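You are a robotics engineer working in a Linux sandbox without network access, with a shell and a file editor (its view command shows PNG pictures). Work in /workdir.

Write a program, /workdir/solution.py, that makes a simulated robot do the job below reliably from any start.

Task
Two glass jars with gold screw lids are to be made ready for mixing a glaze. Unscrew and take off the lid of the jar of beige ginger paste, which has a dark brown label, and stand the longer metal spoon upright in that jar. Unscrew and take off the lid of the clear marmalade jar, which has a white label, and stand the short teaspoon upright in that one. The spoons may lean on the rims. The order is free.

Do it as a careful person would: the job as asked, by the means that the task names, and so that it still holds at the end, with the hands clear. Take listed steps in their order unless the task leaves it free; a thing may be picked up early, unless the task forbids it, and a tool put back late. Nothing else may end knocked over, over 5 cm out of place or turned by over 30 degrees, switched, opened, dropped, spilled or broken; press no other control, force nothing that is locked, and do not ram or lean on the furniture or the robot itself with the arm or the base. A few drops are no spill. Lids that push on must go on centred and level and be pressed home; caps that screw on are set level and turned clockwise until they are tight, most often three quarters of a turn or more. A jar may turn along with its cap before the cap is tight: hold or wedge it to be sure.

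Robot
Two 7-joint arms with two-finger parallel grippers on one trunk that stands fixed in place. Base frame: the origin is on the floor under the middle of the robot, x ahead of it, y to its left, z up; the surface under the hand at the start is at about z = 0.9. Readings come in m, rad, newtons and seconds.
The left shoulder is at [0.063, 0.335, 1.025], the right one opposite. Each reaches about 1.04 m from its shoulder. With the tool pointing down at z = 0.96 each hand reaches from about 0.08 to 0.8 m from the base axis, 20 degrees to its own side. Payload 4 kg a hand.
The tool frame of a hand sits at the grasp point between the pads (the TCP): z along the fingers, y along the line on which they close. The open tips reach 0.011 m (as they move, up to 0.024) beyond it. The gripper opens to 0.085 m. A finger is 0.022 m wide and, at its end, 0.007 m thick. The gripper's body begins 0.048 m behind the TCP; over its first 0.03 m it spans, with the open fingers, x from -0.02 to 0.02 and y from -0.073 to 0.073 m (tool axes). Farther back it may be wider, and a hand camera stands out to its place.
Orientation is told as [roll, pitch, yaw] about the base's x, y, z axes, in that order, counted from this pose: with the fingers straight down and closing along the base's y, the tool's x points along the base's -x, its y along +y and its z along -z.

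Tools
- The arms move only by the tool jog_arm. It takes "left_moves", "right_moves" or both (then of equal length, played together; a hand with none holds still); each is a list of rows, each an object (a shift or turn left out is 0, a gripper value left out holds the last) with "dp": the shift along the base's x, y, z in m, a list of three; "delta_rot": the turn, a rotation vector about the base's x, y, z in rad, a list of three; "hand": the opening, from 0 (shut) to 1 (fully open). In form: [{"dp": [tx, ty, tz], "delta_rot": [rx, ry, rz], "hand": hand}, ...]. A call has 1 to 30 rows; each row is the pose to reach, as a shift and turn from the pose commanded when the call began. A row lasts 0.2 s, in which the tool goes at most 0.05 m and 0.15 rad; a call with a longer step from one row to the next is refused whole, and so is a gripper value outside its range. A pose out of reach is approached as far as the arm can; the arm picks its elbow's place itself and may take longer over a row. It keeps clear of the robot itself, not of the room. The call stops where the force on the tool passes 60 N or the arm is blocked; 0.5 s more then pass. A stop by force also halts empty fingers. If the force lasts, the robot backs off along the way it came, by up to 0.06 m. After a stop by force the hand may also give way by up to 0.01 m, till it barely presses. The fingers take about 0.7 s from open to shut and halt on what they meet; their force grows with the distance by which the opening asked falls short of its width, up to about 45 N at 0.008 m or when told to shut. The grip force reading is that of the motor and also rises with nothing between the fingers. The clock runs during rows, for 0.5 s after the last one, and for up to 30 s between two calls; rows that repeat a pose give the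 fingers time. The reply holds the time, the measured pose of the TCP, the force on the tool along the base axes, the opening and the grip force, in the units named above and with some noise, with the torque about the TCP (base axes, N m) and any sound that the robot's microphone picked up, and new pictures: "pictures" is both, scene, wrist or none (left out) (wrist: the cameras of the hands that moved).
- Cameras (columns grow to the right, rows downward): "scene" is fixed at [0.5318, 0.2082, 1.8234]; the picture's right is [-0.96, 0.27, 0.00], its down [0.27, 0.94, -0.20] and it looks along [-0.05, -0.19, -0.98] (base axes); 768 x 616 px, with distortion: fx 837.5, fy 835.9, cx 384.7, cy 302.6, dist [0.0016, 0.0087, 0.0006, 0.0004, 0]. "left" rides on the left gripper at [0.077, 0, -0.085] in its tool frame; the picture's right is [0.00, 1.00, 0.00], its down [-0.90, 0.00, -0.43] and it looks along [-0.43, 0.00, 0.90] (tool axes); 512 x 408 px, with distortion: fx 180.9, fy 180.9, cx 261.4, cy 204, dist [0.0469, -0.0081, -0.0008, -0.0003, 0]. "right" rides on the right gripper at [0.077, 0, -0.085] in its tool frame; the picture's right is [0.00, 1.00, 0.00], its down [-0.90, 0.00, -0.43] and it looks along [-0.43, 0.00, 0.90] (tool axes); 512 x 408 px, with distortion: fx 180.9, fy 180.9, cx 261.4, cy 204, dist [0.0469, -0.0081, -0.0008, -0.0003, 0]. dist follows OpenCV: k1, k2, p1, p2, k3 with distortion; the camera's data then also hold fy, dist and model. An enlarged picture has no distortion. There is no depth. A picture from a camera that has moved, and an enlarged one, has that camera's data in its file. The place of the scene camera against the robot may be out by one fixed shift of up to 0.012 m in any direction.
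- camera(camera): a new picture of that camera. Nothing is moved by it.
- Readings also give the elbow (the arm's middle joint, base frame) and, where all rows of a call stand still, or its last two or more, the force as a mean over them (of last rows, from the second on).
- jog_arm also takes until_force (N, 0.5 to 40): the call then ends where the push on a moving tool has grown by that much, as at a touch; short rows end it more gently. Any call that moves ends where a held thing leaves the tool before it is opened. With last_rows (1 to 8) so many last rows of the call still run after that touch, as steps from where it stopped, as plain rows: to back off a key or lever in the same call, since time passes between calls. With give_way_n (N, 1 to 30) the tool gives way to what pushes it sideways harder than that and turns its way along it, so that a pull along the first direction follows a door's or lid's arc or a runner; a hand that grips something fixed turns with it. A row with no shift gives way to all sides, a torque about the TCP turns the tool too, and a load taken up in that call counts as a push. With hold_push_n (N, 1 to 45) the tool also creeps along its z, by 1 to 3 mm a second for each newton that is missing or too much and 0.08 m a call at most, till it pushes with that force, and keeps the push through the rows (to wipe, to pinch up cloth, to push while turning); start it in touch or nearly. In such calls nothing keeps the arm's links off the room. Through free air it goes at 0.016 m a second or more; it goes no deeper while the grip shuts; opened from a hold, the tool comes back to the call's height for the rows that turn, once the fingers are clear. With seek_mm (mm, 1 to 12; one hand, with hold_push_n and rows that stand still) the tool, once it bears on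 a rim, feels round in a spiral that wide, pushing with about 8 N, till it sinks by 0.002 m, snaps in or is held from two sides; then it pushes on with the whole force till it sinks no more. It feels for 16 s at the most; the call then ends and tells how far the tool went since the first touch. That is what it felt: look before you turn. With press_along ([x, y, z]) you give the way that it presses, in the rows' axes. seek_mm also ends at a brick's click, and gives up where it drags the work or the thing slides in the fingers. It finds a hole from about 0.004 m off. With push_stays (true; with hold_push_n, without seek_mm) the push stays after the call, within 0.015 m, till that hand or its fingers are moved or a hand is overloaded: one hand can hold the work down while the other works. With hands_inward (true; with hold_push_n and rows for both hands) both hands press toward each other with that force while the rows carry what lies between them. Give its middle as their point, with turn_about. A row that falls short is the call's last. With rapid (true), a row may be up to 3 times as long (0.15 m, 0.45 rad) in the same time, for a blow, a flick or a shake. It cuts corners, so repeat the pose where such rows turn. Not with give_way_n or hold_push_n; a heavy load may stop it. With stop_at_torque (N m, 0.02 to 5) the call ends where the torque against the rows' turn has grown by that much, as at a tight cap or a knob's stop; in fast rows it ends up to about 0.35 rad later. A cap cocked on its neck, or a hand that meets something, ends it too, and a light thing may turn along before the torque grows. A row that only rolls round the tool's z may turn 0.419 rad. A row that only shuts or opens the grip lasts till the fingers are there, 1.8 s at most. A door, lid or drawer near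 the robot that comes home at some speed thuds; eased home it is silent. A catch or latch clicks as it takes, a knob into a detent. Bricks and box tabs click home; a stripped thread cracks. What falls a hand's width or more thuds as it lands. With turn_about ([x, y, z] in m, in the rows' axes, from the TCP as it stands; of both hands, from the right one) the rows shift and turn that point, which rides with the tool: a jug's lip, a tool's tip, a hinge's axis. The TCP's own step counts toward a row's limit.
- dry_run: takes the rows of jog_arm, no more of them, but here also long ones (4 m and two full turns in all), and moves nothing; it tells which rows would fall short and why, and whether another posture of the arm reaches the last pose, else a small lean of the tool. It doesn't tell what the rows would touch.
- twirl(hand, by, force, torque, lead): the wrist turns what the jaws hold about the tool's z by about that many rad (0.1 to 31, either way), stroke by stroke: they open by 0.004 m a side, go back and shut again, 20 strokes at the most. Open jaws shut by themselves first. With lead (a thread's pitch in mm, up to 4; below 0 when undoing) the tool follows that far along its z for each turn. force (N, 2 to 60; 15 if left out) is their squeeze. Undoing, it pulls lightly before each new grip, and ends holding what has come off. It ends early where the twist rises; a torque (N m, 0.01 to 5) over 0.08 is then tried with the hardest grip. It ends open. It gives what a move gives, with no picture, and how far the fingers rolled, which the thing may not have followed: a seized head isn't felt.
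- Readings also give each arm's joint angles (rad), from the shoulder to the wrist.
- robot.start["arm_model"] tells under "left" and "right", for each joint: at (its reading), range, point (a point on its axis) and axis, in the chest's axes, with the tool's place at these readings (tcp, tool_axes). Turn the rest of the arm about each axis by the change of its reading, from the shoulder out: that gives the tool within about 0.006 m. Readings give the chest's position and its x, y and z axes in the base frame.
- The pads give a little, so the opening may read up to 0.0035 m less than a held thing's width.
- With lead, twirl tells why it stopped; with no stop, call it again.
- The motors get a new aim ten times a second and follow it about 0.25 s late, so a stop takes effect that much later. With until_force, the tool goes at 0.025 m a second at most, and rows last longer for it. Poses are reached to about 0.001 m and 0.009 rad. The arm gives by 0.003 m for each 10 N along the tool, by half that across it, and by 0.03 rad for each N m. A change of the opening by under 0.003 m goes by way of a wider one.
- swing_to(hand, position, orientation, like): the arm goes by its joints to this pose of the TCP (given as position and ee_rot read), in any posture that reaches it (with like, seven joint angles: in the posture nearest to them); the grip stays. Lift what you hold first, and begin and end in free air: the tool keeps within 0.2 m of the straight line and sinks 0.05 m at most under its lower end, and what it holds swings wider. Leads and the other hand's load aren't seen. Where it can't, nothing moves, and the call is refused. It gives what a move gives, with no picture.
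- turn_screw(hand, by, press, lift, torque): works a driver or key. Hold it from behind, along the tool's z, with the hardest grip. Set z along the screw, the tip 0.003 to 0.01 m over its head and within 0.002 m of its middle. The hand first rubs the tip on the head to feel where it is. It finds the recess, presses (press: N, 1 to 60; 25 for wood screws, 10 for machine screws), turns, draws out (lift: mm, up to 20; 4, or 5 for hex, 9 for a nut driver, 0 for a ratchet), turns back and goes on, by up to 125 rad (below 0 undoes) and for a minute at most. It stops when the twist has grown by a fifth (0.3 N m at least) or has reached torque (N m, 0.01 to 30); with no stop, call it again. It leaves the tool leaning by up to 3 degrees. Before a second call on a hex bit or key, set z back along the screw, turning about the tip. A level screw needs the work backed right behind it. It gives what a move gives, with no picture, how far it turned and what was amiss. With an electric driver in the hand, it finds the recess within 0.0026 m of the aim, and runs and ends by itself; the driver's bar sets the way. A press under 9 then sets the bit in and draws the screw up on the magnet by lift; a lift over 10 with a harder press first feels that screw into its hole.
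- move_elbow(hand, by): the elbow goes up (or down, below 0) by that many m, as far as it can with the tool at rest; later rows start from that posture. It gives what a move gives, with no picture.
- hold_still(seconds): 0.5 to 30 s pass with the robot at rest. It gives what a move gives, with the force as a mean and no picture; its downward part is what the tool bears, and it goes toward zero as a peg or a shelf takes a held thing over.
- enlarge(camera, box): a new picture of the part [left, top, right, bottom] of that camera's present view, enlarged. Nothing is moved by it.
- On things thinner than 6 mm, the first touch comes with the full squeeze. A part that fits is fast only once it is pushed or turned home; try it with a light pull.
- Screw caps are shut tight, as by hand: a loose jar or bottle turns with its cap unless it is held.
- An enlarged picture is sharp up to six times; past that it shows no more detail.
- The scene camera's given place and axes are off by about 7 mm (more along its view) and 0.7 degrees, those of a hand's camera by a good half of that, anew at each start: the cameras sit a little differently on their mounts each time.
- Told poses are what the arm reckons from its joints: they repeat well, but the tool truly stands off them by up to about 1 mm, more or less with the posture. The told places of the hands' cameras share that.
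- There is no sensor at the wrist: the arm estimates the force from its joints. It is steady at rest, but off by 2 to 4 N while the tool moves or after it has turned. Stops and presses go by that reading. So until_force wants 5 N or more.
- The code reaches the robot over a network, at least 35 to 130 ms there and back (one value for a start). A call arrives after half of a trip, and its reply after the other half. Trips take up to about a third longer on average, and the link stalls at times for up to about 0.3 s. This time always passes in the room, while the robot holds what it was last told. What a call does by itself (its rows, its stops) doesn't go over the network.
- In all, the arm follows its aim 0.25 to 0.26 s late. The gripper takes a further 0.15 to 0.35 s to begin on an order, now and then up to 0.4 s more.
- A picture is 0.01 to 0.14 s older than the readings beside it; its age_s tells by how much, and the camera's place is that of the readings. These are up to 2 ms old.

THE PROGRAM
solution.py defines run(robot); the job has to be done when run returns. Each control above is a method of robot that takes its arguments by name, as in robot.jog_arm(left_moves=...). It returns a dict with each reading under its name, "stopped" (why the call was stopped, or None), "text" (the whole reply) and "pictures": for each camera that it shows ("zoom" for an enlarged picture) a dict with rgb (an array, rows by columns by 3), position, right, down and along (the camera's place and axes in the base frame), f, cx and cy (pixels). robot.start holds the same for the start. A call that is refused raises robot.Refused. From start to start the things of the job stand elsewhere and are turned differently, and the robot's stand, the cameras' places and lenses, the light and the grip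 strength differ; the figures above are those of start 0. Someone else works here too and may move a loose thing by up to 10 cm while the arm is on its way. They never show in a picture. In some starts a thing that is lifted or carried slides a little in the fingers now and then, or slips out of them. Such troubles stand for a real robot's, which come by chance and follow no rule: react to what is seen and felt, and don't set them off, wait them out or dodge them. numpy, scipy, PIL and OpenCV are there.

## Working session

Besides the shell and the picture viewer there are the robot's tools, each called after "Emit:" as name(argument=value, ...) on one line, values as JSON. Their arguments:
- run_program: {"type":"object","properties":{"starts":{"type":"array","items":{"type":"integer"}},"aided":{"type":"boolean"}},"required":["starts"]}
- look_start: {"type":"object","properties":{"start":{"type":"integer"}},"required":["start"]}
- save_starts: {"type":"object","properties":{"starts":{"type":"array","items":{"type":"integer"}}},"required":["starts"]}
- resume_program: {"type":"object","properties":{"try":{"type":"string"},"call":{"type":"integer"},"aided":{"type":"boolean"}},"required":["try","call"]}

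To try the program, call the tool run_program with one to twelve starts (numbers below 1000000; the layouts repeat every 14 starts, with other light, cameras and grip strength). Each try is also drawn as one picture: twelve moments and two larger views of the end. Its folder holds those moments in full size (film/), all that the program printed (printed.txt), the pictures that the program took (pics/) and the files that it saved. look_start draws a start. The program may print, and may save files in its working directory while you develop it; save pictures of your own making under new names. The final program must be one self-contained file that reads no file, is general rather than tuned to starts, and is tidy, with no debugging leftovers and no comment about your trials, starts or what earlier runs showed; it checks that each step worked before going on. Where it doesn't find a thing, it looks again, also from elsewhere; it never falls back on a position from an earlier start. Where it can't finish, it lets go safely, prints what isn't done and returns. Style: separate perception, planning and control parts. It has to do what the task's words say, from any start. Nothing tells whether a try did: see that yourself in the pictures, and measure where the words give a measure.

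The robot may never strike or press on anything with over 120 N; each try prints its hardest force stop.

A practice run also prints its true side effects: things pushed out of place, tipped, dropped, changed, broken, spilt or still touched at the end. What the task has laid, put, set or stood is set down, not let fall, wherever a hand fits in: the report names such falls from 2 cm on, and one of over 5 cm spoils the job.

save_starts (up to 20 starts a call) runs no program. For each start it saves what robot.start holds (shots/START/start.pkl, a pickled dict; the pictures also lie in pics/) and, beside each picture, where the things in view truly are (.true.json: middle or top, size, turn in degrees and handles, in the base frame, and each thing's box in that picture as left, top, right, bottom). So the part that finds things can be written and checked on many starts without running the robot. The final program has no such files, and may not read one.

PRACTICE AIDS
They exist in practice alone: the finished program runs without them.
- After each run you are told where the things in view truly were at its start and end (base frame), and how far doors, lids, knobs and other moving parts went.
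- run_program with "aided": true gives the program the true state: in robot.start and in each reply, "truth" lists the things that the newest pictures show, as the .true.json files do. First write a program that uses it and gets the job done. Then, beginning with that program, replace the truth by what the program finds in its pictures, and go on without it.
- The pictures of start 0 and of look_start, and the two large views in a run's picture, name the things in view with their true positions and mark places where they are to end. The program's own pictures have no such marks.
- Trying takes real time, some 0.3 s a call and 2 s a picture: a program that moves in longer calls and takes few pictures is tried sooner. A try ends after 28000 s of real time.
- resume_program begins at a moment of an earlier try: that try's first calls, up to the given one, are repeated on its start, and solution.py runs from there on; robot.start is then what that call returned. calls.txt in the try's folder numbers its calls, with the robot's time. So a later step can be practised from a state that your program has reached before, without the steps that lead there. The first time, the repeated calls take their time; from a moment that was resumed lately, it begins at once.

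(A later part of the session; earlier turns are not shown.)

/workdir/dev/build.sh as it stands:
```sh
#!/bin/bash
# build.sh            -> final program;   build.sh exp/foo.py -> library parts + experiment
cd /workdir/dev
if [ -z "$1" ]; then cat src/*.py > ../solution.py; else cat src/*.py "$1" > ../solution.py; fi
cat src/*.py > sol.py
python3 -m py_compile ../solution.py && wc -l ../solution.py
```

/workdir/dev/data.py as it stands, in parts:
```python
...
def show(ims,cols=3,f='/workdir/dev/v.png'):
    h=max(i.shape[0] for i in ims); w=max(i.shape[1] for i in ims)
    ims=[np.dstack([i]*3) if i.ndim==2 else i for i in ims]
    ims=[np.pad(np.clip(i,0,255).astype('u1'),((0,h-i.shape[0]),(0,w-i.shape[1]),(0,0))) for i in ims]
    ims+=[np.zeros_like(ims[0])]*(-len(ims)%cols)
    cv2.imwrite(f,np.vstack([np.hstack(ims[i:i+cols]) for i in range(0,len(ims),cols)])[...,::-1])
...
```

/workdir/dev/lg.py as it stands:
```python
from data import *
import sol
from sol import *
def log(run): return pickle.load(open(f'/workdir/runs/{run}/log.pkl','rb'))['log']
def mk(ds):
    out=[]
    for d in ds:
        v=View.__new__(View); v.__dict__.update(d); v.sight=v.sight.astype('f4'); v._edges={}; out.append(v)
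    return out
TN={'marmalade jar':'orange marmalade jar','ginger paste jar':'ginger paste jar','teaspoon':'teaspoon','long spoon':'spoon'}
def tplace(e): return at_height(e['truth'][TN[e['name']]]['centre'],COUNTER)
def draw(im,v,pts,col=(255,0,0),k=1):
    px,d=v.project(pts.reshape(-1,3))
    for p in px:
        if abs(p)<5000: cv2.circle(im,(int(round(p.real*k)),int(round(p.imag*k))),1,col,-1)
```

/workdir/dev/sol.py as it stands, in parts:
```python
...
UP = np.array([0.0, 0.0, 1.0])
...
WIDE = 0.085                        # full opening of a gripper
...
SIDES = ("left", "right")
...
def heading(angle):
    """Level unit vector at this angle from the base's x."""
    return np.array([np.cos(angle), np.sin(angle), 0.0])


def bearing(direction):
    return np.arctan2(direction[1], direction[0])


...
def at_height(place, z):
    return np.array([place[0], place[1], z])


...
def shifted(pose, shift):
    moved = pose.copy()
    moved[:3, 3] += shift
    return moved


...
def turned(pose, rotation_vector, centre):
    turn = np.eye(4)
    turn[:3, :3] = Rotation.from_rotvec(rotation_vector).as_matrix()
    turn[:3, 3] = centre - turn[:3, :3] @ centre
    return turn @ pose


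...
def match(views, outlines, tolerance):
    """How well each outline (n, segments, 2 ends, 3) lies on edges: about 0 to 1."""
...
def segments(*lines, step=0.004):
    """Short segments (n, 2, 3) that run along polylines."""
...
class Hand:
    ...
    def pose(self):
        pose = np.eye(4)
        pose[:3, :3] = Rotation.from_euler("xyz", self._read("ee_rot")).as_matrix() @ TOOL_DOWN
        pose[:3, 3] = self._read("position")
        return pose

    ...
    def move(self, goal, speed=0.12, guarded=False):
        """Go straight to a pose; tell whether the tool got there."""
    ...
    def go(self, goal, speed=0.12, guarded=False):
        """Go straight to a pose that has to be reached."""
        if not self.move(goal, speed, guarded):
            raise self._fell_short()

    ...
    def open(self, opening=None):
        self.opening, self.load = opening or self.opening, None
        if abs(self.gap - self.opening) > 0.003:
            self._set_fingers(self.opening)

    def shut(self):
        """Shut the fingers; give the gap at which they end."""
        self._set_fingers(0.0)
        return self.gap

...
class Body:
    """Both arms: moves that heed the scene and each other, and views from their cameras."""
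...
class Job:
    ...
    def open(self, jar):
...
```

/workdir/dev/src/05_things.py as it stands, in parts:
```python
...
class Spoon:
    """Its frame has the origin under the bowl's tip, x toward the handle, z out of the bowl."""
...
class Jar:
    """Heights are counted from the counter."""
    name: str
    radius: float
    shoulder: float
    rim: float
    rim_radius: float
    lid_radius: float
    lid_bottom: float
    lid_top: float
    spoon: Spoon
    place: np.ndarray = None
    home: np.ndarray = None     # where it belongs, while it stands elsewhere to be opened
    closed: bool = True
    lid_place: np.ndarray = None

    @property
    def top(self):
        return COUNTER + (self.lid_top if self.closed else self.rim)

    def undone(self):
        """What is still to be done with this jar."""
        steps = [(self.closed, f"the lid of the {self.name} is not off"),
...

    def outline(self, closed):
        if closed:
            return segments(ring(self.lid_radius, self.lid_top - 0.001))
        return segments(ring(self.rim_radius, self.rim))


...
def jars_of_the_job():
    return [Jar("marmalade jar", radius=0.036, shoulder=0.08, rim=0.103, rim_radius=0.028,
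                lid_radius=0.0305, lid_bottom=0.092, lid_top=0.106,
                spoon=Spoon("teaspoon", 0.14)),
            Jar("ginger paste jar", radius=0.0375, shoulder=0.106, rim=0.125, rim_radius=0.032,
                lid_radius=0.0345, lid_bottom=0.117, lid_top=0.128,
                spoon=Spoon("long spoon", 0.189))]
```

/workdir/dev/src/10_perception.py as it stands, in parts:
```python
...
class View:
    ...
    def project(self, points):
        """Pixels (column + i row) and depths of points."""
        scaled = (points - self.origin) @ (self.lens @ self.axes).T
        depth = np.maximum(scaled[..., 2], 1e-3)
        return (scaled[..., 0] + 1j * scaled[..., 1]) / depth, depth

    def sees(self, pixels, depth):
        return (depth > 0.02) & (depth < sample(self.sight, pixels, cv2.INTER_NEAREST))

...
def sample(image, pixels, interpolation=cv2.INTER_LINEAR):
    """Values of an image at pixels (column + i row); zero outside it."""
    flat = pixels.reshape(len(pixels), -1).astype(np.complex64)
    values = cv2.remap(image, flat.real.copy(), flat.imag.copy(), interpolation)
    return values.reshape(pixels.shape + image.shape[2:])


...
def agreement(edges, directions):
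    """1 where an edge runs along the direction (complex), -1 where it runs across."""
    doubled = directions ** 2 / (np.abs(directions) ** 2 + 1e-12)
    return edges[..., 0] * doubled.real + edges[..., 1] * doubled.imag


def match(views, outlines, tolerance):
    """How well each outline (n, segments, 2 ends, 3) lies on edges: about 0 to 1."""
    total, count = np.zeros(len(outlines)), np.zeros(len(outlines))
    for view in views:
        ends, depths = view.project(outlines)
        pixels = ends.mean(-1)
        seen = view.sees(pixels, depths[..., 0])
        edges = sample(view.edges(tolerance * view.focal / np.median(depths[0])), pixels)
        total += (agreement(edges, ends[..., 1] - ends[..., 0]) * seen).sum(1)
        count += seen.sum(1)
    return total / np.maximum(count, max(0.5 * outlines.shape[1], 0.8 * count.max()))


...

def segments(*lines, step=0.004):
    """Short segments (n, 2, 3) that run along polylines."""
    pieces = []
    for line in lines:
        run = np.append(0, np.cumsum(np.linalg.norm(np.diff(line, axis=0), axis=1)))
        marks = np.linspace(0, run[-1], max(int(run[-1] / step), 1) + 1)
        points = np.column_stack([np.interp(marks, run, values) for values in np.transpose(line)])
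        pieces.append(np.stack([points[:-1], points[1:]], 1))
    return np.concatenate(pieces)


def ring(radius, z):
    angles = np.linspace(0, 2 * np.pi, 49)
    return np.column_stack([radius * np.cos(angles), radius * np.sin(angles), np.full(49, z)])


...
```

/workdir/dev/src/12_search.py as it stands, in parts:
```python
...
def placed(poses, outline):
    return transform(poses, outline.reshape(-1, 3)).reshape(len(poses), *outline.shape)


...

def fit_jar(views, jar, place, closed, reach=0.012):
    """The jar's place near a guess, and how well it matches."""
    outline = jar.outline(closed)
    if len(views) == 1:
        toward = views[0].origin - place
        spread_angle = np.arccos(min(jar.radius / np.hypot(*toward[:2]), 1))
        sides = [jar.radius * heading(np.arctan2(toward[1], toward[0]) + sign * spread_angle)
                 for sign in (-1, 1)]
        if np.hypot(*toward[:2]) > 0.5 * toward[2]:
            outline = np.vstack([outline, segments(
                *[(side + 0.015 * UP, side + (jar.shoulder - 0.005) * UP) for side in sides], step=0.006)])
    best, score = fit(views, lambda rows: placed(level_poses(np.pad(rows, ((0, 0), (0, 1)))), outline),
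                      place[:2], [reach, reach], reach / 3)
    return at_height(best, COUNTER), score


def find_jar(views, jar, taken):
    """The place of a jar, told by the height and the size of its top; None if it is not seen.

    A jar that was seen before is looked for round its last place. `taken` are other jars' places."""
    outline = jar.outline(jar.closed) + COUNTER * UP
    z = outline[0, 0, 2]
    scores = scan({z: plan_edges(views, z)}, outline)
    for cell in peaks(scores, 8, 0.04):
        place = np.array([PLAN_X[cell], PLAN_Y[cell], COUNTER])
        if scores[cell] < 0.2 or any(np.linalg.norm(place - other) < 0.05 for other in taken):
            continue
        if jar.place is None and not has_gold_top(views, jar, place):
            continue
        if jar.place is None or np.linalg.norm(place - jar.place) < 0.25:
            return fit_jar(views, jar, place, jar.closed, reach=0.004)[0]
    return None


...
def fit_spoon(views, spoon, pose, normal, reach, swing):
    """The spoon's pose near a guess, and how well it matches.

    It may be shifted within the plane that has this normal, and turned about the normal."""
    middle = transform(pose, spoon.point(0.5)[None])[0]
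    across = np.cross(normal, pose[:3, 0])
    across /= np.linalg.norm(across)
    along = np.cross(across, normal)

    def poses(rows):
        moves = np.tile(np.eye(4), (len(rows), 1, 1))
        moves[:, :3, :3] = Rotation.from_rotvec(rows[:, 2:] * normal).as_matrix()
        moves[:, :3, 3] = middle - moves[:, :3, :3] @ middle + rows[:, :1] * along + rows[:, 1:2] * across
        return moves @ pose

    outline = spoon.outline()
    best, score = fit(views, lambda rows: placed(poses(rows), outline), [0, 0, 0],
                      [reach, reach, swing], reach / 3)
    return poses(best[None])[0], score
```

```bash
cd /workdir/dev && cat > exp/r12.py <<'EOF'


def run(robot):
    robot.start['pictures']={s:robot.camera(camera=s)['pictures'][s] for s in SIDES}
    body=Body(robot); L,R=body.hands['left'],body.hands['right']
    r=L.readings
    def st(tag):
        tr=robot.camera(camera='scene')['truth'] if tag[0]=='!' else []
        print(tag,round(r['time'],1),'L',np.round(r['left_position'],4),r['left_ft_force'],'R',np.round(r['right_position'],4),r['right_ft_force'],r['right_finger_gap'],(r.get('stopped') or '')[:20],
          [(np.round(t['centre'],4),t.get('turn_deg',t.get('turn'))) for t in tr if t['name'] in('lid','orange marmalade jar')])
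    st('!begin')
    place=np.array([0.376,-0.042,0.9]); g=R.aim.copy()
    for k in range(7):
        for a in np.radians([20,40,60]):
            R.go(shifted(turned(g,a*UP,place),0.0006*a*UP))
        st('!turned'); end=R.aim.copy(); z0=R.pose[2,3]; h0=L.pose[2,3]
        R.move(shifted(end,0.005*UP),speed=0.025); st('pulled'); print('   rise',round((R.pose[2,3]-z0)*1000,1),round((L.pose[2,3]-h0)*1000,1))
        R.go(end); R.open(WIDE); st('opened')
        for a in np.radians([40,20,0]):
            R.go(turned(g,a*UP,place))
        R.shut()
    st('!end')
    R.move(shifted(R.aim,0.035*UP),guarded=True); st('!lift')
EOF
./build.sh exp/r12.py
```

```text
1722 ../solution.py
```

Emit:
resume_program(try="012_start0", call=89, aided=true)

```text
start 0: the program ran to its end; ended at 232 s after 83 calls; force stops 0; side effects: jam jar is still touched; jam jar/cap is still touched; picture: runs/014_start0/film.png
truly, at the start (base frame, m): ginger paste jar middle [0.586, -0.057, 0.962], turned 157.0 degrees; spoon middle [0.495, 0.267, 0.909], turned -5.0 degrees; orange marmalade jar middle [0.376, -0.042, 0.951], turned 160.0 degrees; teaspoon middle [0.437, 0.046, 0.907], turned 2.0 degrees; batter tub lid middle [0.473, -0.385, 1.105], turned -90.0 degrees; yellow citrus reamer middle [0.574, -0.187, 1.03], turned -90.0 degrees; lid middle [0.376, -0.042, 0.999], turned 160.0 degrees; batter tub middle [0.473, -0.385, 1.003], turned -90.0 degrees; juicer cup middle [0.566, -0.187, 0.961], turned -90.0 degrees; gold jar lid middle [0.586, -0.057, 1.022], turned 157.0 degrees; steel milk jug middle [0.669, -0.236, 0.947], turned -150.0 degrees; hand soap pump middle [0.725, -0.036, 1.091], slid to -0.0 (shut 0.0, open 0.012); front lid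 clip middle [0.788, -0.116, 1.1], turned to 0.0 degrees (shut 0.0, open 110.0); spare tub lid middle [0.627, -0.559, 1.107], turned -90.0 degrees; hand soap bottle middle [0.733, -0.04, 0.986], turned -65.0 degrees; spare tub middle [0.627, -0.562, 1.004], turned -90.0 degrees
truly, at the end (base frame, m): ginger paste jar middle [0.586, -0.057, 0.962], turned 157.0 degrees; spoon middle [0.495, 0.267, 0.909], turned -5.0 degrees; ginger jar top [0.586, -0.057, 0.905], turned 157.0 degrees; orange marmalade jar middle [0.377, -0.041, 0.952], turned 166.0 degrees; teaspoon middle [0.437, 0.046, 0.907], turned 2.0 degrees; lid middle [0.378, -0.042, 1.037], turned 168.0 degrees; gold jar lid middle [0.586, -0.057, 1.022], turned 157.0 degrees; juicer cup middle [0.566, -0.187, 0.961], turned -90.0 degrees; yellow citrus reamer middle [0.574, -0.187, 1.03], turned -90.0 degrees; hand soap pump middle [0.725, -0.036, 1.091], slid to -0.0 (shut 0.0, open 0.012); hand soap bottle middle [0.733, -0.04, 0.986], turned -65.0 degrees; steel milk jug middle [0.669, -0.236, 0.947], turned -150.0 degrees; batter tub middle [0.473, -0.385, 1.003], turned -90.0 degrees
truly, parts that move: hand soap pump slides from 0 (shut) to 12 (open) mm: -0 at the start, -0 to -0 on the way, -0 at the end; front lid clip turns from 0 (shut) to 110 (open) degrees: 0 at the start, 0 to 0 on the way, 0 at the end; right wall cupboard door turns from 0 (shut) to 108 (open) degrees: 0 at the start, 0 to 0 on the way, 0 at the end
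-3.1, 2.9, 3.5] 0.0609  [(array([ 0.376, -0.042,  0.951]), None), (array([ 0.376, -0.042,  1.001]), None)]
pulled 176.1 L [ 0.377  -0.0414  0.9609] [3.6, -0.7, 2.2] R [ 0.3765 -0.0422  1.0125] [-3.9, 1.2, -4.3] 0.0609  []
   rise 1.3 1.5
opened 178.1 L [ 0.3764 -0.0407  0.9598] [1.1, 0.8, -0.4] R [ 0.3769 -0.0417  1.0104] [-2.5, 1.0, 0.2] 0.0852  []
!turned 186.9 L [ 0.3772 -0.0409  0.9597] [2.9, 0.1, -0.6] R [ 0.3766 -0.0417  1.0103] [-3.4, 2.6, -0.1] 0.0603  [(array([ 0.377, -0.042,  0.952]), None), (array([ 0.377, -0.042,  1.002]), None)]
pulled 187.7 L [ 0.377  -0.0413  0.9613] [2.6, 0.0, 3.0] R [ 0.3765 -0.0423  1.0122] [-3.3, 3.5, -6.6] 0.0603  []
   rise 1.9 1.6
opened 189.8 L [ 0.3763 -0.0408  0.9596] [0.2, 1.2, -0.8] R [ 0.3772 -0.0423  1.0105] [-0.7, 0.3, 0.9] 0.0849  []
!turned 198.5 L [ 0.3767 -0.0409  0.9596] [1.3, 0.4, 0.2] R [ 0.3764 -0.0419  1.0109] [-2.5, 2.6, 2.8] 0.0612  [(array([ 0.376, -0.042,  0.951]), None), (array([ 0.376, -0.042,  1.002]), None)]
pulled 199.3 L [ 0.3768 -0.0408  0.9596] [2.2, 0.4, -0.2] R [ 0.3771 -0.0426  1.0148] [-3.0, 2.2, 0.6] 0.0612  []
   rise 3.9 0.0
opened 201.2 L [ 0.3763 -0.0408  0.9596] [0.1, 1.5, -0.9] R [ 0.3766 -0.0421  1.0098] [-0.6, 1.7, 2.8] 0.0852  []
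!turned 210.0 L [ 0.3769 -0.0408  0.9596] [2.8, -0.3, -0.4] R [ 0.3765 -0.0418  1.0101] [-3.3, 1.7, 2.0] 0.0609  [(array([ 0.376, -0.042,  0.952]), None), (array([ 0.377, -0.042,  1.003]), None)]
pulled 210.8 L [ 0.3764 -0.0408  0.9596] [1.4, 0.2, -0.4] R [ 0.3771 -0.0419  1.0154] [-3.3, 2.0, -0.4] 0.0609  []
   rise 5.3 0.0
opened 212.7 L [ 0.3764 -0.0408  0.9594] [0.1, 0.0, -0.7] R [ 0.377  -0.0422  1.0101] [-1.0, 1.7, 0.6] 0.0852  []
!turned 221.5 L [ 0.3771 -0.0392  0.9592] [1.4, 4.0, -1.5] R [ 0.377  -0.0436  1.0103] [-5.5, -0.8, 1.4] 0.0603  [(array([ 0.377, -0.039,  0.952]), None), (array([ 0.377, -0.039,  1.003]), None)]
pulled 222.3 L [ 0.3762 -0.0393  0.9591] [1.7, 4.5, -0.9] R [ 0.3768 -0.0425  1.0148] [-3.5, -1.2, 1.5] 0.0603  []
   rise 4.5 -0.1
opened 224.4 L [ 0.3766 -0.0408  0.9589] [0.8, 0.7, -2.4] R [ 0.3769 -0.0418  1.0102] [-3.2, 1.2, 2.5] 0.0852  []
!end 229.6 L [ 0.3771 -0.0413  0.9589] [2.6, -0.8, -2.2] R [ 0.3769 -0.0422  1.01  ] [-2.0, 2.3, -0.5] 0.0612  [(array([ 0.377, -0.041,  0.952]), None), (array([ 0.377, -0.042,  1.003]), None)]
!lift 231.6 L [ 0.3767 -0.0408  0.9589] [0.9, 0.6, -1.9] R [ 0.3774 -0.0423  1.0448] [-0.7, 0.8, 0.9] 0.0612  [(array([ 0.377, -0.041,  0.952]), None), (array([ 0.378, -0.042,  1.037]), None)]
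```

```bash
cd /workdir/runs/014_start0 && cut -c1-230 printed.txt
```

```text
!begin 148.6 L [ 0.3764 -0.0411  0.9596] [0.3, -1.0, -0.3] R [ 0.3766 -0.0423  1.0102] [-0.5, 2.1, 2.2] 0.0603  [(array([ 0.376, -0.042,  0.951]), None), (array([ 0.376, -0.043,  0.999]), None)]
!turned 152.3 L [ 0.3769 -0.041   0.9595] [2.2, -1.9, -0.9] R [ 0.3763 -0.0415  1.0109] [-3.6, 3.3, 0.5] 0.0603  [(array([ 0.376, -0.042,  0.952]), None), (array([ 0.376, -0.042,  1.   ]), None)]
pulled 153.2 L [ 0.3769 -0.0415  0.9607] [1.5, -2.1, 1.9] R [ 0.3762 -0.0422  1.0122] [-4.0, 3.7, -4.5] 0.0603  []
   rise 1.3 1.2
opened 155.0 L [ 0.3764 -0.0409  0.9596] [0.0, -0.7, -0.7] R [ 0.3774 -0.0423  1.0108] [-0.7, 1.9, 1.8] 0.0852  []
!turned 163.9 L [ 0.3775 -0.0409  0.9596] [3.1, -1.9, -0.9] R [ 0.3765 -0.0415  1.011 ] [-5.2, 3.2, 1.2] 0.0612  [(array([ 0.377, -0.042,  0.952]), None), (array([ 0.377, -0.042,  1.001]), None)]
pulled 164.7 L [ 0.377  -0.0413  0.9607] [2.5, -2.3, 1.3] R [ 0.3763 -0.0418  1.0119] [-4.7, 3.2, -4.1] 0.0612  []
   rise 0.9 1.1
opened 166.6 L [ 0.3762 -0.0408  0.9597] [0.5, -0.5, -0.6] R [ 0.3768 -0.0419  1.0101] [-1.3, 1.9, 1.9] 0.0849  []
!turned 175.3 L [ 0.377  -0.0409  0.9594] [3.6, -0.7, -0.7] R [ 0.3763 -0.0418  1.0112] [-3.1, 2.9, 3.5] 0.0609  [(array([ 0.376, -0.042,  0.951]), None), (array([ 0.376, -0.042,  1.001]), None)]
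pulled 176.1 L [ 0.377  -0.0414  0.9609] [3.6, -0.7, 2.2] R [ 0.3765 -0.0422  1.0125] [-3.9, 1.2, -4.3] 0.0609  []
   rise 1.3 1.5
opened 178.1 L [ 0.3764 -0.0407  0.9598] [1.1, 0.8, -0.4] R [ 0.3769 -0.0417  1.0104] [-2.5, 1.0, 0.2] 0.0852  []
!turned 186.9 L [ 0.3772 -0.0409  0.9597] [2.9, 0.1, -0.6] R [ 0.3766 -0.0417  1.0103] [-3.4, 2.6, -0.1] 0.0603  [(array([ 0.377, -0.042,  0.952]), None), (array([ 0.377, -0.042,  1.002]), None)]
pulled 187.7 L [ 0.377  -0.0413  0.9613] [2.6, 0.0, 3.0] R [ 0.3765 -0.0423  1.0122] [-3.3, 3.5, -6.6] 0.0603  []
   rise 1.9 1.6
opened 189.8 L [ 0.3763 -0.0408  0.9596] [0.2, 1.2, -0.8] R [ 0.3772 -0.0423  1.0105] [-0.7, 0.3, 0.9] 0.0849  []
!turned 198.5 L [ 0.3767 -0.0409  0.9596] [1.3, 0.4, 0.2] R [ 0.3764 -0.0419  1.0109] [-2.5, 2.6, 2.8] 0.0612  [(array([ 0.376, -0.042,  0.951]), None), (array([ 0.376, -0.042,  1.002]), None)]
pulled 199.3 L [ 0.3768 -0.0408  0.9596] [2.2, 0.4, -0.2] R [ 0.3771 -0.0426  1.0148] [-3.0, 2.2, 0.6] 0.0612  []
   rise 3.9 0.0
opened 201.2 L [ 0.3763 -0.0408  0.9596] [0.1, 1.5, -0.9] R [ 0.3766 -0.0421  1.0098] [-0.6, 1.7, 2.8] 0.0852  []
!turned 210.0 L [ 0.3769 -0.0408  0.9596] [2.8, -0.3, -0.4] R [ 0.3765 -0.0418  1.0101] [-3.3, 1.7, 2.0] 0.0609  [(array([ 0.376, -0.042,  0.952]), None), (array([ 0.377, -0.042,  1.003]), None)]
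pulled 210.8 L [ 0.3764 -0.0408  0.9596] [1.4, 0.2, -0.4] R [ 0.3771 -0.0419  1.0154] [-3.3, 2.0, -0.4] 0.0609  []
   rise 5.3 0.0
opened 212.7 L [ 0.3764 -0.0408  0.9594] [0.1, 0.0, -0.7] R [ 0.377  -0.0422  1.0101] [-1.0, 1.7, 0.6] 0.0852  []
!turned 221.5 L [ 0.3771 -0.0392  0.9592] [1.4, 4.0, -1.5] R [ 0.377  -0.0436  1.0103] [-5.5, -0.8, 1.4] 0.0603  [(array([ 0.377, -0.039,  0.952]), None), (array([ 0.377, -0.039,  1.003]), None)]
pulled 222.3 L [ 0.3762 -0.0393  0.9591] [1.7, 4.5, -0.9] R [ 0.3768 -0.0425  1.0148] [-3.5, -1.2, 1.5] 0.0603  []
   rise 4.5 -0.1
opened 224.4 L [ 0.3766 -0.0408  0.9589] [0.8, 0.7, -2.4] R [ 0.3769 -0.0418  1.0102] [-3.2, 1.2, 2.5] 0.0852  []
!end 229.6 L [ 0.3771 -0.0413  0.9589] [2.6, -0.8, -2.2] R [ 0.3769 -0.0422  1.01  ] [-2.0, 2.3, -0.5] 0.0612  [(array([ 0.377, -0.041,  0.952]), None), (array([ 0.377, -0.042,  1.003]), None)]
!lift 231.6 L [ 0.3767 -0.0408  0.9589] [0.9, 0.6, -1.9] R [ 0.3774 -0.0423  1.0448] [-0.7, 0.8, 0.9] 0.0612  [(array([ 0.377, -0.041,  0.952]), None), (array([ 0.378, -0.042,  1.037]), None)]
```

```bash
cd /workdir/dev
cat > t1.py <<'EOF'
from lg import *
L=log('012_start0')
for i,e in enumerate(L):
    if e['kind']=='jar': print(i,round(e['time']),e['name'][:4],e['closed'],len(e['views']),round(e['score'],2),((e['result']-tplace(e))[:2]*1000).round(),end=' | ')
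EOF
python3 t1.py
```

```text
0 73 ging True 26 0.6 [-2. -0.] | 1 73 marm True 26 0.64 [-1. -0.] | 5 131 marm True 1 0.66 [-1. -0.] | 6 133 marm True 1 0.63 [-1. -0.] | 7 134 marm True 1 0.79 [-1. -2.] | 8 143 marm True 1 1.13 [ 1. -0.] | 9 285 ging True 26 0.61 [-2. -0.] | 10 285 marm True 26 0.44 [-2.  2.] | 14 343 marm True 1 0.53 [3. 6.] | 15 344 marm True 1 0.41 [7. 3.] | 16 346 marm True 1 0.62 [6. 7.] | 17 355 marm True 1 1.05 [3. 2.] | 18 437 ging True 26 0.63 [-2. -1.] | 19 437 marm True 26 0.45 [-1.  1.] | 24 501 marm True 1 0.51 [5. 6.] | 25 503 marm True 1 0.41 [6. 4.] | 26 505 marm True 1 0.64 [8. 8.] | 27 512 marm True 1 1.06 [3. 3.] | 28 591 ging True 26 0.63 [-2. -1.] | 29 591 marm True 26 0.41 [-0. -0.] | 33 646 ging True 1 0.71 [-1. -0.] | 34 648 ging True 1 0.67 [-1. -1.] | 35 650 ging True 1 0.73 [-1. -0.] | 36 657 ging True 1 0.85 [-0. -1.] | 42 771 ging False 1 0.33 [ 1. -7.] | 44 773 ging False 1 0.3 [  2. -28.] | 45 813 ging False 13 0.37 [-10.  10.] | 46 813 marm True 13 0.51 [-2.  4.] | 47 828 ging False 1 0.34 [ 1. -7.] | 48 869 ging False 13 0.35 [-11.  14.] | 49 869 marm True 13 0.47 [-2.  4.] | 50 884 ging False 1 0.39 [-3. 35.] | 51 972 ging False 26 0.27 [145.  17.] | 52 972 marm True 26 0.41 [-1.  1.] | 56 1030 marm True 1 0.51 [-1. -1.] | 57 1032 marm True 1 0.49 [-2. -2.] | 58 1034 marm True 1 0.62 [1. 8.] | 59 1041 marm True 1 1.08 [4. 2.] | 60 1124 ging False 26 0.23 [ -27. -124.] | 61 1124 marm True 26 0.44 [0. 0.] | 66 1189 marm True 1 0.53 [5. 4.] | 67 1191 marm True 1 0.42 [7. 4.] | 68 1193 marm True 1 0.65 [11.  5.] | 69 1201 marm True 1 1.03 [4. 2.] | 70 1284 ging False 26 0.24 [ -27. -124.] | 71 1284 marm True 26 0.4 [-0.  0.] | 75 1341 marm True 1 0.57 [-6.  7.] | 76 1342 marm True 1 0.47 [-7.  6.] | 77 1344 marm True 1 0.65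 [-6.  9.] | 78 1351 marm True 1 1.09 [3. 3.] | 79 1430 ging False 26 0.26 [145.  18.] | 80 1430 marm True 26 0.44 [-1.  1.] | 89 1577 ging False 13 0.35 [-11.  14.] | 90 1577 marm True 13 0.46 [-2.  4.] | 91 1596 ging False 1 0.52 [-4. 20.] | 93 1598 ging False 1 0.5 [-4. 20.] | 95 1646 ging False 13 0.35 [  74. -144.] | 96 1646 marm True 13 0.45 [-2.  3.] | 97 1665 ging False 1 0.43 [  93. -123.] | 98 1765 ging False 26 0.23 [ -27. -123.] | 99 1765 marm True 26 0.44 [-1.  1.] | 103 1825 marm True 1 0.51 [7. 5.] | 104 1827 marm True 1 0.56 [10.  8.] | 105 1828 marm True 1 0.6 [7. 6.] | 106 1836 marm True 1 1.04 [3. 2.] | 107 1915 ging False 26 0.23 [ -27. -124.] | 108 1915 marm True 26 0.41 [-1.  0.] | 112 1974 marm True 1 0.49 [3. 8.] | 113 1976 marm True 1 0.48 [5. 8.] | 114 1978 marm True 1 0.45 [7. 8.] | 115 1986 marm True 1 1.02 [3. 2.] | 116 2068 ging False 26 0.23 [ -27. -124.] | 117 2068 marm True 26 0.43 [-1.  2.] | 121 2125 marm True 1 0.54 [-2.  9.] | 122 2127 marm True 1 0.44 [-4.  8.] | 123 2129 marm True 1 0.64 [-3. 10.] | 124 2138 marm True 1 1.11 [-0. -3.] | 125 2218 ging False 26 0.23 [ -28. -124.] | 126 2218 marm True 26 0.44 [-1.  0.] | 135 2331 ging False 1 0.64 [ -10. -100.] | 136 2374 ging False 13 0.38 [  75. -144.] | 137 2374 marm True 13 0.44 [-3.  3.] | 138 2393 ging False 1 0.42 [  94. -123.] | 139 2434 ging False 13 0.36 [-10.  11.] | 140 2434 marm True 13 0.48 [-2.  3.] | 141 2452 ging False 1 0.53 [-4. 20.] | 143 2454 ging False 1 0.54 [-4. 20.] | 
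```

```bash
cd /workdir/dev && cat > t1.py <<'EOF'
from lg import *
L=log('012_start0')
ims=[]
for i in (33,35,42,47,50,91,5,14,16):
    e=L[i]; v=mk(e['views'])[0]; im=v.rgb.copy()
    ims.append(im)
show(ims,3)
EOF
python3 t1.py
```

```text
(no output)
```

View /workdir/dev/v.png

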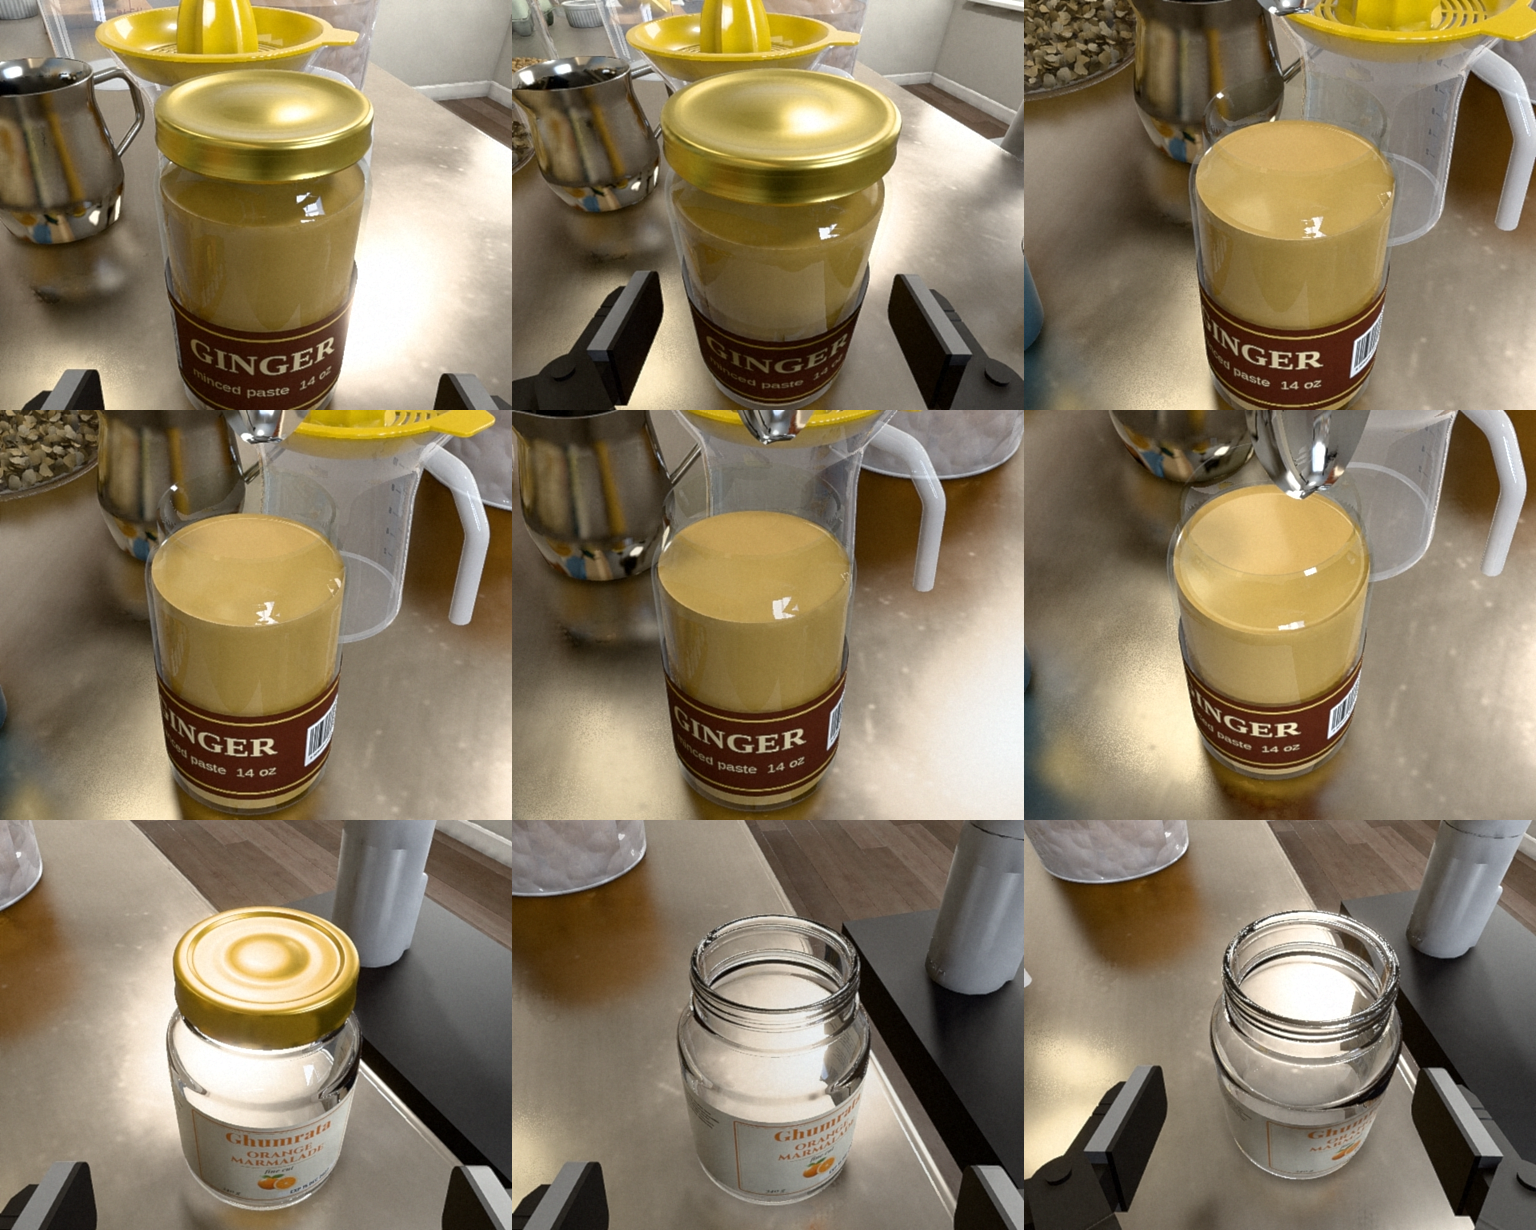

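```bash
cd /workdir/dev && cat > t1.py <<'EOF'
from lg import *
L=log('012_start0')
def arc(r,z,toward,half):
    a=toward+np.linspace(-half,half,25); return segments(np.column_stack([r*np.cos(a),r*np.sin(a),np.full(25,z)]))
def prof(ids,r,zs,back=False):
    S=[]
    for i in ids:
        e=L[i]; vs=mk(e['views']); p=tplace(e); t=bearing(vs[0].origin-p)+np.pi*back
        S.append([match(vs,(arc(r,z,t,1.1)+p)[None],0.0006)[0] for z in zs])
    return np.mean(S,0)
zs=np.arange(0.002,0.13,0.001)
import scipy.signal as sg
for name,ids,rs in (('ging closed',[33,34,35],[.0375,.0345]),('ging open',[42,44,47,50,91,141],[.0375,.0343]),('marm closed',[5,6,7],[.036,.0305]),('marm open',[14,15,16,24,25,26,56,57,66,67,75,76,103,112,121],[.036,.028,.025])):
    for r in rs:
      for back in (0,1):
        s=prof(ids,r,zs,back); pk=sg.find_peaks(s,height=.3)[0]
        print(name,r,'back' if back else 'front',[(int(round(zs[k]*1000)),round(float(s[k]),2)) for k in pk])
# silhouettes
for name,ids in (('ging closed',[33,34,35]),('ging open',[42,44,47,50,91,141]),('marm closed',[5,6,7]),('marm open',[14,15,16,24,25,26,56,57,66,67,75,76,103,112,121])):
  for z0,z1 in ((.015,.06),(.065,.1)):
    out=[]
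    for r in np.arange(.032,.0395,.0005):
        S=[]
        for i in ids:
            e=L[i]; vs=mk(e['views']); p=tplace(e); t=vs[0].origin-p; sp=np.arccos(r/np.hypot(*t[:2]))
            o=segments(*[(r*heading(bearing(t)+g*sp)+z0*UP,r*heading(bearing(t)+g*sp)+z1*UP) for g in(-1,1)])
            S.append(match(vs,(o+p)[None],0.0006)[0])
        out.append(round(float(np.mean(S)),2))
    print(name,z0,out)
EOF
python3 t1.py
```

```text
ging closed 0.0375 front [(6, 0.52), (16, 1.01), (30, 0.41), (34, 0.35), (42, 0.42), (52, 0.48), (60, 1.06), (64, 0.87), (107, 0.44), (120, 0.48)]
ging closed 0.0375 back [(122, 0.33), (126, 0.63)]
ging closed 0.0345 front [(7, 0.79), (10, 0.8), (24, 0.32), (37, 0.37), (47, 0.38), (56, 0.94), (104, 0.63), (118, 0.75)]
ging closed 0.0345 back [(122, 0.36), (127, 0.78)]
ging open 0.0375 front [(7, 0.62), (17, 0.9), (29, 0.33), (34, 0.3), (42, 0.34), (51, 0.34), (59, 0.91), (63, 0.79), (106, 0.54)]
ging open 0.0375 back [(100, 0.54)]
ging open 0.0343 front [(9, 0.8), (13, 0.73), (24, 0.35), (37, 0.35), (47, 0.43), (55, 0.93), (60, 0.65), (103, 0.68)]
ging open 0.0343 back [(103, 0.65)]
marm closed 0.036 front [(9, 0.98), (63, 0.88), (73, 0.68), (77, 0.79), (100, 0.44), (117, 0.51)]
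marm closed 0.036 back [(100, 0.79)]
marm closed 0.0305 front [(3, 0.39), (50, 0.44), (54, 0.49), (64, 0.77), (69, 0.75), (94, 0.88), (110, 0.87), (112, 0.85)]
marm closed 0.0305 back [(103, 1.04), (105, 1.01)]
marm open 0.036 front [(8, 0.95), (50, 0.34), (63, 0.78), (73, 0.54), (77, 0.7), (112, 0.48)]
marm open 0.036 back [(70, 0.42), (75, 0.46), (77, 0.51), (80, 0.48), (93, 0.67), (95, 0.67)]
marm open 0.028 front [(50, 0.41), (60, 0.44), (65, 0.34), (89, 0.76), (98, 1.03), (104, 0.99)]
marm open 0.028 back [(77, 0.69), (81, 0.85), (83, 0.86), (86, 0.79), (101, 0.94)]
marm open 0.025 front [(45, 0.39), (84, 0.69), (95, 1.08), (101, 0.97)]
marm open 0.025 back [(80, 0.74), (85, 0.91), (90, 0.79), (99, 0.89), (103, 1.04)]
ging closed 0.015 [0.16, 0.2, 0.21, 0.21, 0.22, 0.25, 0.33, 0.39, 0.44, 0.58, 0.75, 0.72, 0.43, 0.15, 0.03]
ging closed 0.065 [0.2, 0.26, 0.32, 0.43, 0.49, 0.55, 0.63, 0.67, 0.61, 0.52, 0.39, 0.26, 0.15, 0.07, 0.03]
ging open 0.015 [0.29, 0.34, 0.37, 0.4, 0.42, 0.44, 0.53, 0.67, 0.67, 0.52, 0.37, 0.33, 0.34, 0.38, 0.41]
ging open 0.065 [0.3, 0.36, 0.46, 0.53, 0.51, 0.49, 0.51, 0.55, 0.48, 0.38, 0.39, 0.34, 0.21, 0.14, 0.13]
marm closed 0.015 [0.27, 0.27, 0.28, 0.29, 0.3, 0.34, 0.46, 0.54, 0.51, 0.4, 0.24, 0.1, 0.02, -0.0, -0.01]
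marm closed 0.065 [0.53, 0.53, 0.54, 0.53, 0.52, 0.47, 0.39, 0.26, 0.12, 0.01, -0.05, -0.09, -0.1, -0.1, -0.1]
marm open 0.015 [0.35, 0.37, 0.35, 0.34, 0.4, 0.48, 0.47, 0.39, 0.35, 0.36, 0.29, 0.16, 0.05, 0.0, -0.0]
marm open 0.065 [0.43, 0.48, 0.51, 0.51, 0.49, 0.44, 0.35, 0.27, 0.2, 0.14, 0.07, 0.01, -0.02, -0.03, -0.03]
```

```bash
cd /workdir/dev && python3 - <<'EOF'
import re
def sub(f,a,b,cnt=1):
    s=open(f).read(); assert s.count(a)>=1,(f,a); open(f,'w').write(s.replace(a,b,cnt))
f='src/05_things.py'
sub(f,'''    radius: float
    shoulder: float
    rim: float
    rim_radius: float
    lid_radius: float
    lid_bottom: float
    lid_top: float
    spoon: Spoon
''','''    radius: float
    label: tuple                # heights of two plain edges of its label
    open_ring: tuple            # radius and height of the plainest ring that shows when it is open
    filled: bool
    rim: float
    rim_radius: float
    lid_radius: float
    lid_bottom: float
    lid_top: float
    lead: float                 # rise of the lid per radian
    spoon: Spoon
''')
sub(f,'''    def outline(self, closed):
        if closed:
            return segments(ring(self.lid_radius, self.lid_top - 0.001))
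        return segments(ring(self.rim_radius, self.rim))
''','''    def top_ring(self, closed):
        return (self.lid_radius, self.lid_top - 0.001) if closed else self.open_ring

    def outline(self, closed, eye):
        """Its top and its label as seen from `eye`, which is counted from its place."""
        lines = [ring(*self.top_ring(closed))]
        front, half = bearing(eye), np.arccos(min(self.radius / np.hypot(*eye[:2]), 1))
        if half > 0.9:
            lines += [ring(self.radius, z, front, 0.8 * half) for z in self.label]
            lines += [[(self.radius - 0.0005) * heading(front + side) + z * UP for z in self.label]
                      for side in (-half, half)]
        return segments(*lines)
''')
sub(f,'''    return [Jar("marmalade jar", radius=0.036, shoulder=0.08, rim=0.103, rim_radius=0.028,
                lid_radius=0.0305, lid_bottom=0.092, lid_top=0.106,
                spoon=Spoon("teaspoon", 0.14)),
            Jar("ginger paste jar", radius=0.0375, shoulder=0.106, rim=0.125, rim_radius=0.032,
                lid_radius=0.0345, lid_bottom=0.117, lid_top=0.128,
                spoon=Spoon("long spoon", 0.189))]
''','''    return [Jar("marmalade jar", radius=0.036, label=(0.0085, 0.063), open_ring=(0.026, 0.102), filled=False,
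                rim=0.103, rim_radius=0.028, lid_radius=0.0305, lid_bottom=0.092, lid_top=0.106,
                lead=0.0008, spoon=Spoon("teaspoon", 0.14)),
            Jar("ginger paste jar", radius=0.0375, label=(0.0165, 0.0595), open_ring=(0.0343, 0.103), filled=True,
                rim=0.125, rim_radius=0.032, lid_radius=0.0345, lid_bottom=0.117, lid_top=0.128,
                lead=0.0015, spoon=Spoon("long spoon", 0.189))]
''')
f='src/10_perception.py'
s=open(f).read()
a=s.index('def match(views'); b=s.index('def segments(')
s=s[:a]+'''def match(views, outlines_at, rows, tolerance):
    """How well the outline of each row of parameters lies on edges: about 0 to 1.

    `outlines_at` turns the rows and the place of a camera into outlines (n, segments, 2 ends, 3)."""
    total, count = np.zeros((2, len(rows)))
    for view in views:
        ends, depths = view.project(outlines_at(rows, view.origin))
        pixels = ends.mean(-1)
        seen = view.sees(pixels, depths[..., 0])
        edges = sample(view.edges(tolerance * view.focal / np.median(depths[0])), pixels)
        total += (agreement(edges, ends[..., 1] - ends[..., 0]) * seen).sum(1)
        count += seen.sum(1)
    return total / np.maximum(count, max(0.5 * seen.shape[1], 0.8 * count.max()))


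def fit(views, outlines_at, spans, tolerance):
    """Search round zero, coarse to fine, for the parameters that match best; give them and their match."""
    steps = np.linspace(-1, 1, 9 if len(spans) < 3 else 7)
    grid = np.array(list(itertools.product(steps, repeat=len(spans)))) * spans
    best = np.zeros(len(spans))
    for shrink in 0.55 ** np.arange(7):
        trials = best + grid * shrink
        best = trials[match(views, outlines_at, trials, tolerance * shrink).argmax()]
    return best, float(match(views, outlines_at, best[None], 0.0008)[0])


'''+s[b:]
s=s.replace('''def ring(radius, z):
    angles = np.linspace(0, 2 * np.pi, 49)
''','''def ring(radius, z, middle=0.0, half_angle=np.pi):
    angles = middle + np.linspace(-half_angle, half_angle, 49)
''')
open(f,'w').write(s)
f='src/12_search.py'
s=open(f).read()
a=s.index('def fit_jar('); b=s.index('def find_jar(')
s=s[:a]+'''def fit_jar(views, jar, place, closed, reach):
    """The jar's place near a guess, and how well it matches."""
    def outlines_at(shifts, eye):
        return jar.outline(closed, eye - place) + (place + np.pad(shifts, ((0, 0), (0, 1))))[:, None, None]

    shift, score = fit(views, outlines_at, [reach, reach], reach / 4)
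    return place + at_height(shift, 0.0), score


'''+s[b:]
s=s.replace('''    best, score = fit(views, lambda rows: placed(poses(rows), outline), [0, 0, 0],
                      [reach, reach, swing], reach / 3)''','''    best, score = fit(views, lambda rows, _: placed(poses(rows), outline), [reach, reach, swing], reach / 3)''')
open(f,'w').write(s)
EOF
./build.sh >/dev/null; cat > t1.py <<'EOF'
from lg import *
L=log('012_start0'); J={j.name:j for j in jars_of_the_job()}; rng=np.random.default_rng(0)
for i,e in enumerate(L):
    if e['kind']=='jar' and len(e['views'])==1 and i<80 or i in(91,93,141,143):
        j=J[e['name']]; p=tplace(e); vs=mk(e['views']); closed=e['closed'] and (j.filled or e['time']<200)
        r=[fit_jar(vs,j,p+.008*heading(a),closed,.012) for a in (0,2,4)]
        w=fit_jar(vs,j,p,not closed,.004)
        off=[fit_jar(vs,j,p+d*heading(a),closed,.012) for d in (.03,.05,.08) for a in np.arange(8)*.785]
        bad=max([s for q,s in off if np.linalg.norm(q-p)>.004]+[0])
        print(i,e['name'][:4],closed,[(round(s,2),((q-p)[:2]*1000).round(1)) for q,s in r],'wrong state',round(w[1],2),'false',round(bad,2))
EOF
python3 t1.py
```

```text
5 marm True [(0.75, array([-0.3, -0.2])), (0.76, array([-0.4, -0.1])), (0.75, array([-0.4, -0.1]))] wrong state 0.81 false 0.49
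6 marm True [(0.74, array([-0.3, -0.2])), (0.74, array([-0.9,  0.1])), (0.77, array([-0.4,  0.1]))] wrong state 0.83 false 0.53
7 marm True [(0.7, array([-0.4, -0.3])), (0.73, array([-0.9,  0.1])), (0.73, array([-0.6, -0.2]))] wrong state 0.84 false 0.75
8 marm True [(1.12, array([ 1. , -0.2])), (1.12, array([ 1. , -0.2])), (1.12, array([ 1. , -0.3]))] wrong state 1.07 false 1.1
14 marm False [(0.95, array([-1.2,  0. ])), (0.96, array([-1.1, -0. ])), (0.96, array([-1.1, -0.1]))] wrong state 0.64 false 0.66
15 marm False [(0.92, array([-0.9, -0.2])), (0.94, array([-1., -0.])), (0.93, array([-0.9, -0.1]))] wrong state 0.62 false 0.53
16 marm False [(0.89, array([-0.8,  0.2])), (0.91, array([-1. ,  0.2])), (0.91, array([-0.9,  0.1]))] wrong state 0.62 false 0.56
17 marm False [(1.12, array([3. , 1.3])), (1.13, array([ 2.6, -1.3])), (1.12, array([3. , 1.3]))] wrong state 1.02 false 0.95
24 marm False [(0.97, array([-1.3,  0.1])), (0.97, array([-1.3,  0.1])), (0.96, array([-1.3,  0.2]))] wrong state 0.64 false 0.68
25 marm False [(0.92, array([-1.1,  0. ])), (0.92, array([-1.3,  0.1])), (0.92, array([-1.3,  0.1]))] wrong state 0.61 false 0.45
26 marm False [(0.91, array([-0.8, -0.2])), (0.93, array([-0.8, -0.2])), (0.93, array([-0.8, -0.2]))] wrong state 0.6 false 0.41
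27 marm False [(1.12, array([2.6, 1.7])), (1.13, array([ 2.3, -1.1])), (1.13, array([ 2.3, -1.2]))] wrong state 1.04 false 1.02
33 ging True [(0.87, array([-1.3, -0.8])), (0.86, array([-0.3,  0.5])), (0.86, array([-0.2,  0.5]))] wrong state 0.78 false 0.6
34 ging True [(0.85, array([-0.3,  0.6])), (0.85, array([-0.2,  0.6])), (0.85, array([-0.2,  0.7]))] wrong state 0.71 false 0.52
35 ging True [(0.78, array([-0.2,  0. ])), (0.78, array([-0.3, -0. ])), (0.78, array([-0.3, -0. ]))] wrong state 0.61 false 0.56
36 ging True [(0.85, array([-0.3, -0.7])), (0.85, array([-0.3, -0.7])), (0.85, array([-0.3, -0.7]))] wrong state 0.73 false 0.56
42 ging False [(0.95, array([-1.1, -0.1])), (0.96, array([-1.2, -0.2])), (0.96, array([-1.2, -0.1]))] wrong state 0.53 false 0.46
44 ging False [(0.93, array([-1.2, -0.1])), (0.93, array([-1.3, -0.1])), (0.93, array([-1.3, -0.1]))] wrong state 0.46 false 0.45
47 ging False [(0.96, array([-1.2,  0. ])), (0.96, array([-1.3, -0.1])), (0.96, array([-1.3, -0.1]))] wrong state 0.56 false 0.36
50 ging False [(0.95, array([-1.3, -0.2])), (0.96, array([-1.4, -0.2])), (0.96, array([-1.4, -0.2]))] wrong state 0.61 false 0.34
56 marm False [(0.94, array([-0.8,  0.4])), (0.94, array([-0.8,  0.4])), (0.94, array([-0.9,  0.4]))] wrong state 0.68 false 0.41
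57 marm False [(0.92, array([-1. , -0.1])), (0.94, array([-1.1, -0. ])), (0.94, array([-1. , -0.1]))] wrong state 0.62 false 0.46
58 marm False [(0.9, array([-0.2, -0.1])), (0.91, array([-0.3, -0.1])), (0.91, array([-0.3, -0.1]))] wrong state 0.7 false 0.88
59 marm False [(1.12, array([2.7, 1.5])), (1.12, array([2.6, 1.5])), (1.12, array([2.6, 1.4]))] wrong state 1.1 false 0.98
66 marm False [(0.97, array([-0.3, -0.1])), (0.97, array([-0.5, -0.1])), (0.96, array([-0.4,  0. ]))] wrong state 0.67 false 0.47
67 marm False [(0.98, array([-0.5, -0.1])), (0.99, array([-0.6,  0.1])), (0.99, array([-0.6,  0.1]))] wrong state 0.69 false 0.45
68 marm False [(0.98, array([ 0.1, -0.4])), (0.97, array([-0.1, -0.3])), (0.97, array([ 0. , -0.3]))] wrong state 0.63 false 0.77
69 marm False [(1.12, array([ 1.9, -1.2])), (1.12, array([ 1.9, -1.2])), (1.12, array([ 1.7, -1.7]))] wrong state 1.03 false 0.94
75 marm False [(0.88, array([-1.4,  0.1])), (0.89, array([-1.4,  0.2])), (0.89, array([-1.3,  0.2]))] wrong state 0.58 false 0.69
76 marm False [(0.86, array([-1.3, -0.1])), (0.87, array([-1.4, -0.1])), (0.88, array([-1.3, -0.1]))] wrong state 0.58 false 0.69
77 marm False [(0.89, array([-0.4,  0. ])), (0.89, array([-0.6,  0.1])), (0.9, array([-0.7, -0.1]))] wrong state 0.59 false 0.79
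78 marm False [(1.11, array([-0.3, -2.2])), (1.13, array([ 1.8, -2.5])), (1.12, array([2.6, 1.5]))] wrong state 1.08 false 0.98
91 ging False [(1.0, array([-1.5, -0.1])), (1.01, array([-1.6, -0.1])), (1.0, array([-1.5, -0.1]))] wrong state 0.52 false 0.39
93 ging False [(1.01, array([-1.5, -0.1])), (1.01, array([-1.6, -0.1])), (1.01, array([-1.5, -0.1]))] wrong state 0.52 false 0.37
141 ging False [(1.04, array([-1.7, -0.3])), (1.03, array([-1.7, -0.4])), (1.03, array([-1.7, -0.3]))] wrong state 0.51 false 0.38
143 ging False [(1.04, array([-1.7, -0.4])), (1.04, array([-1.7, -0.4])), (1.04, array([-1.7, -0.4]))] wrong state 0.53 false 0.41
```

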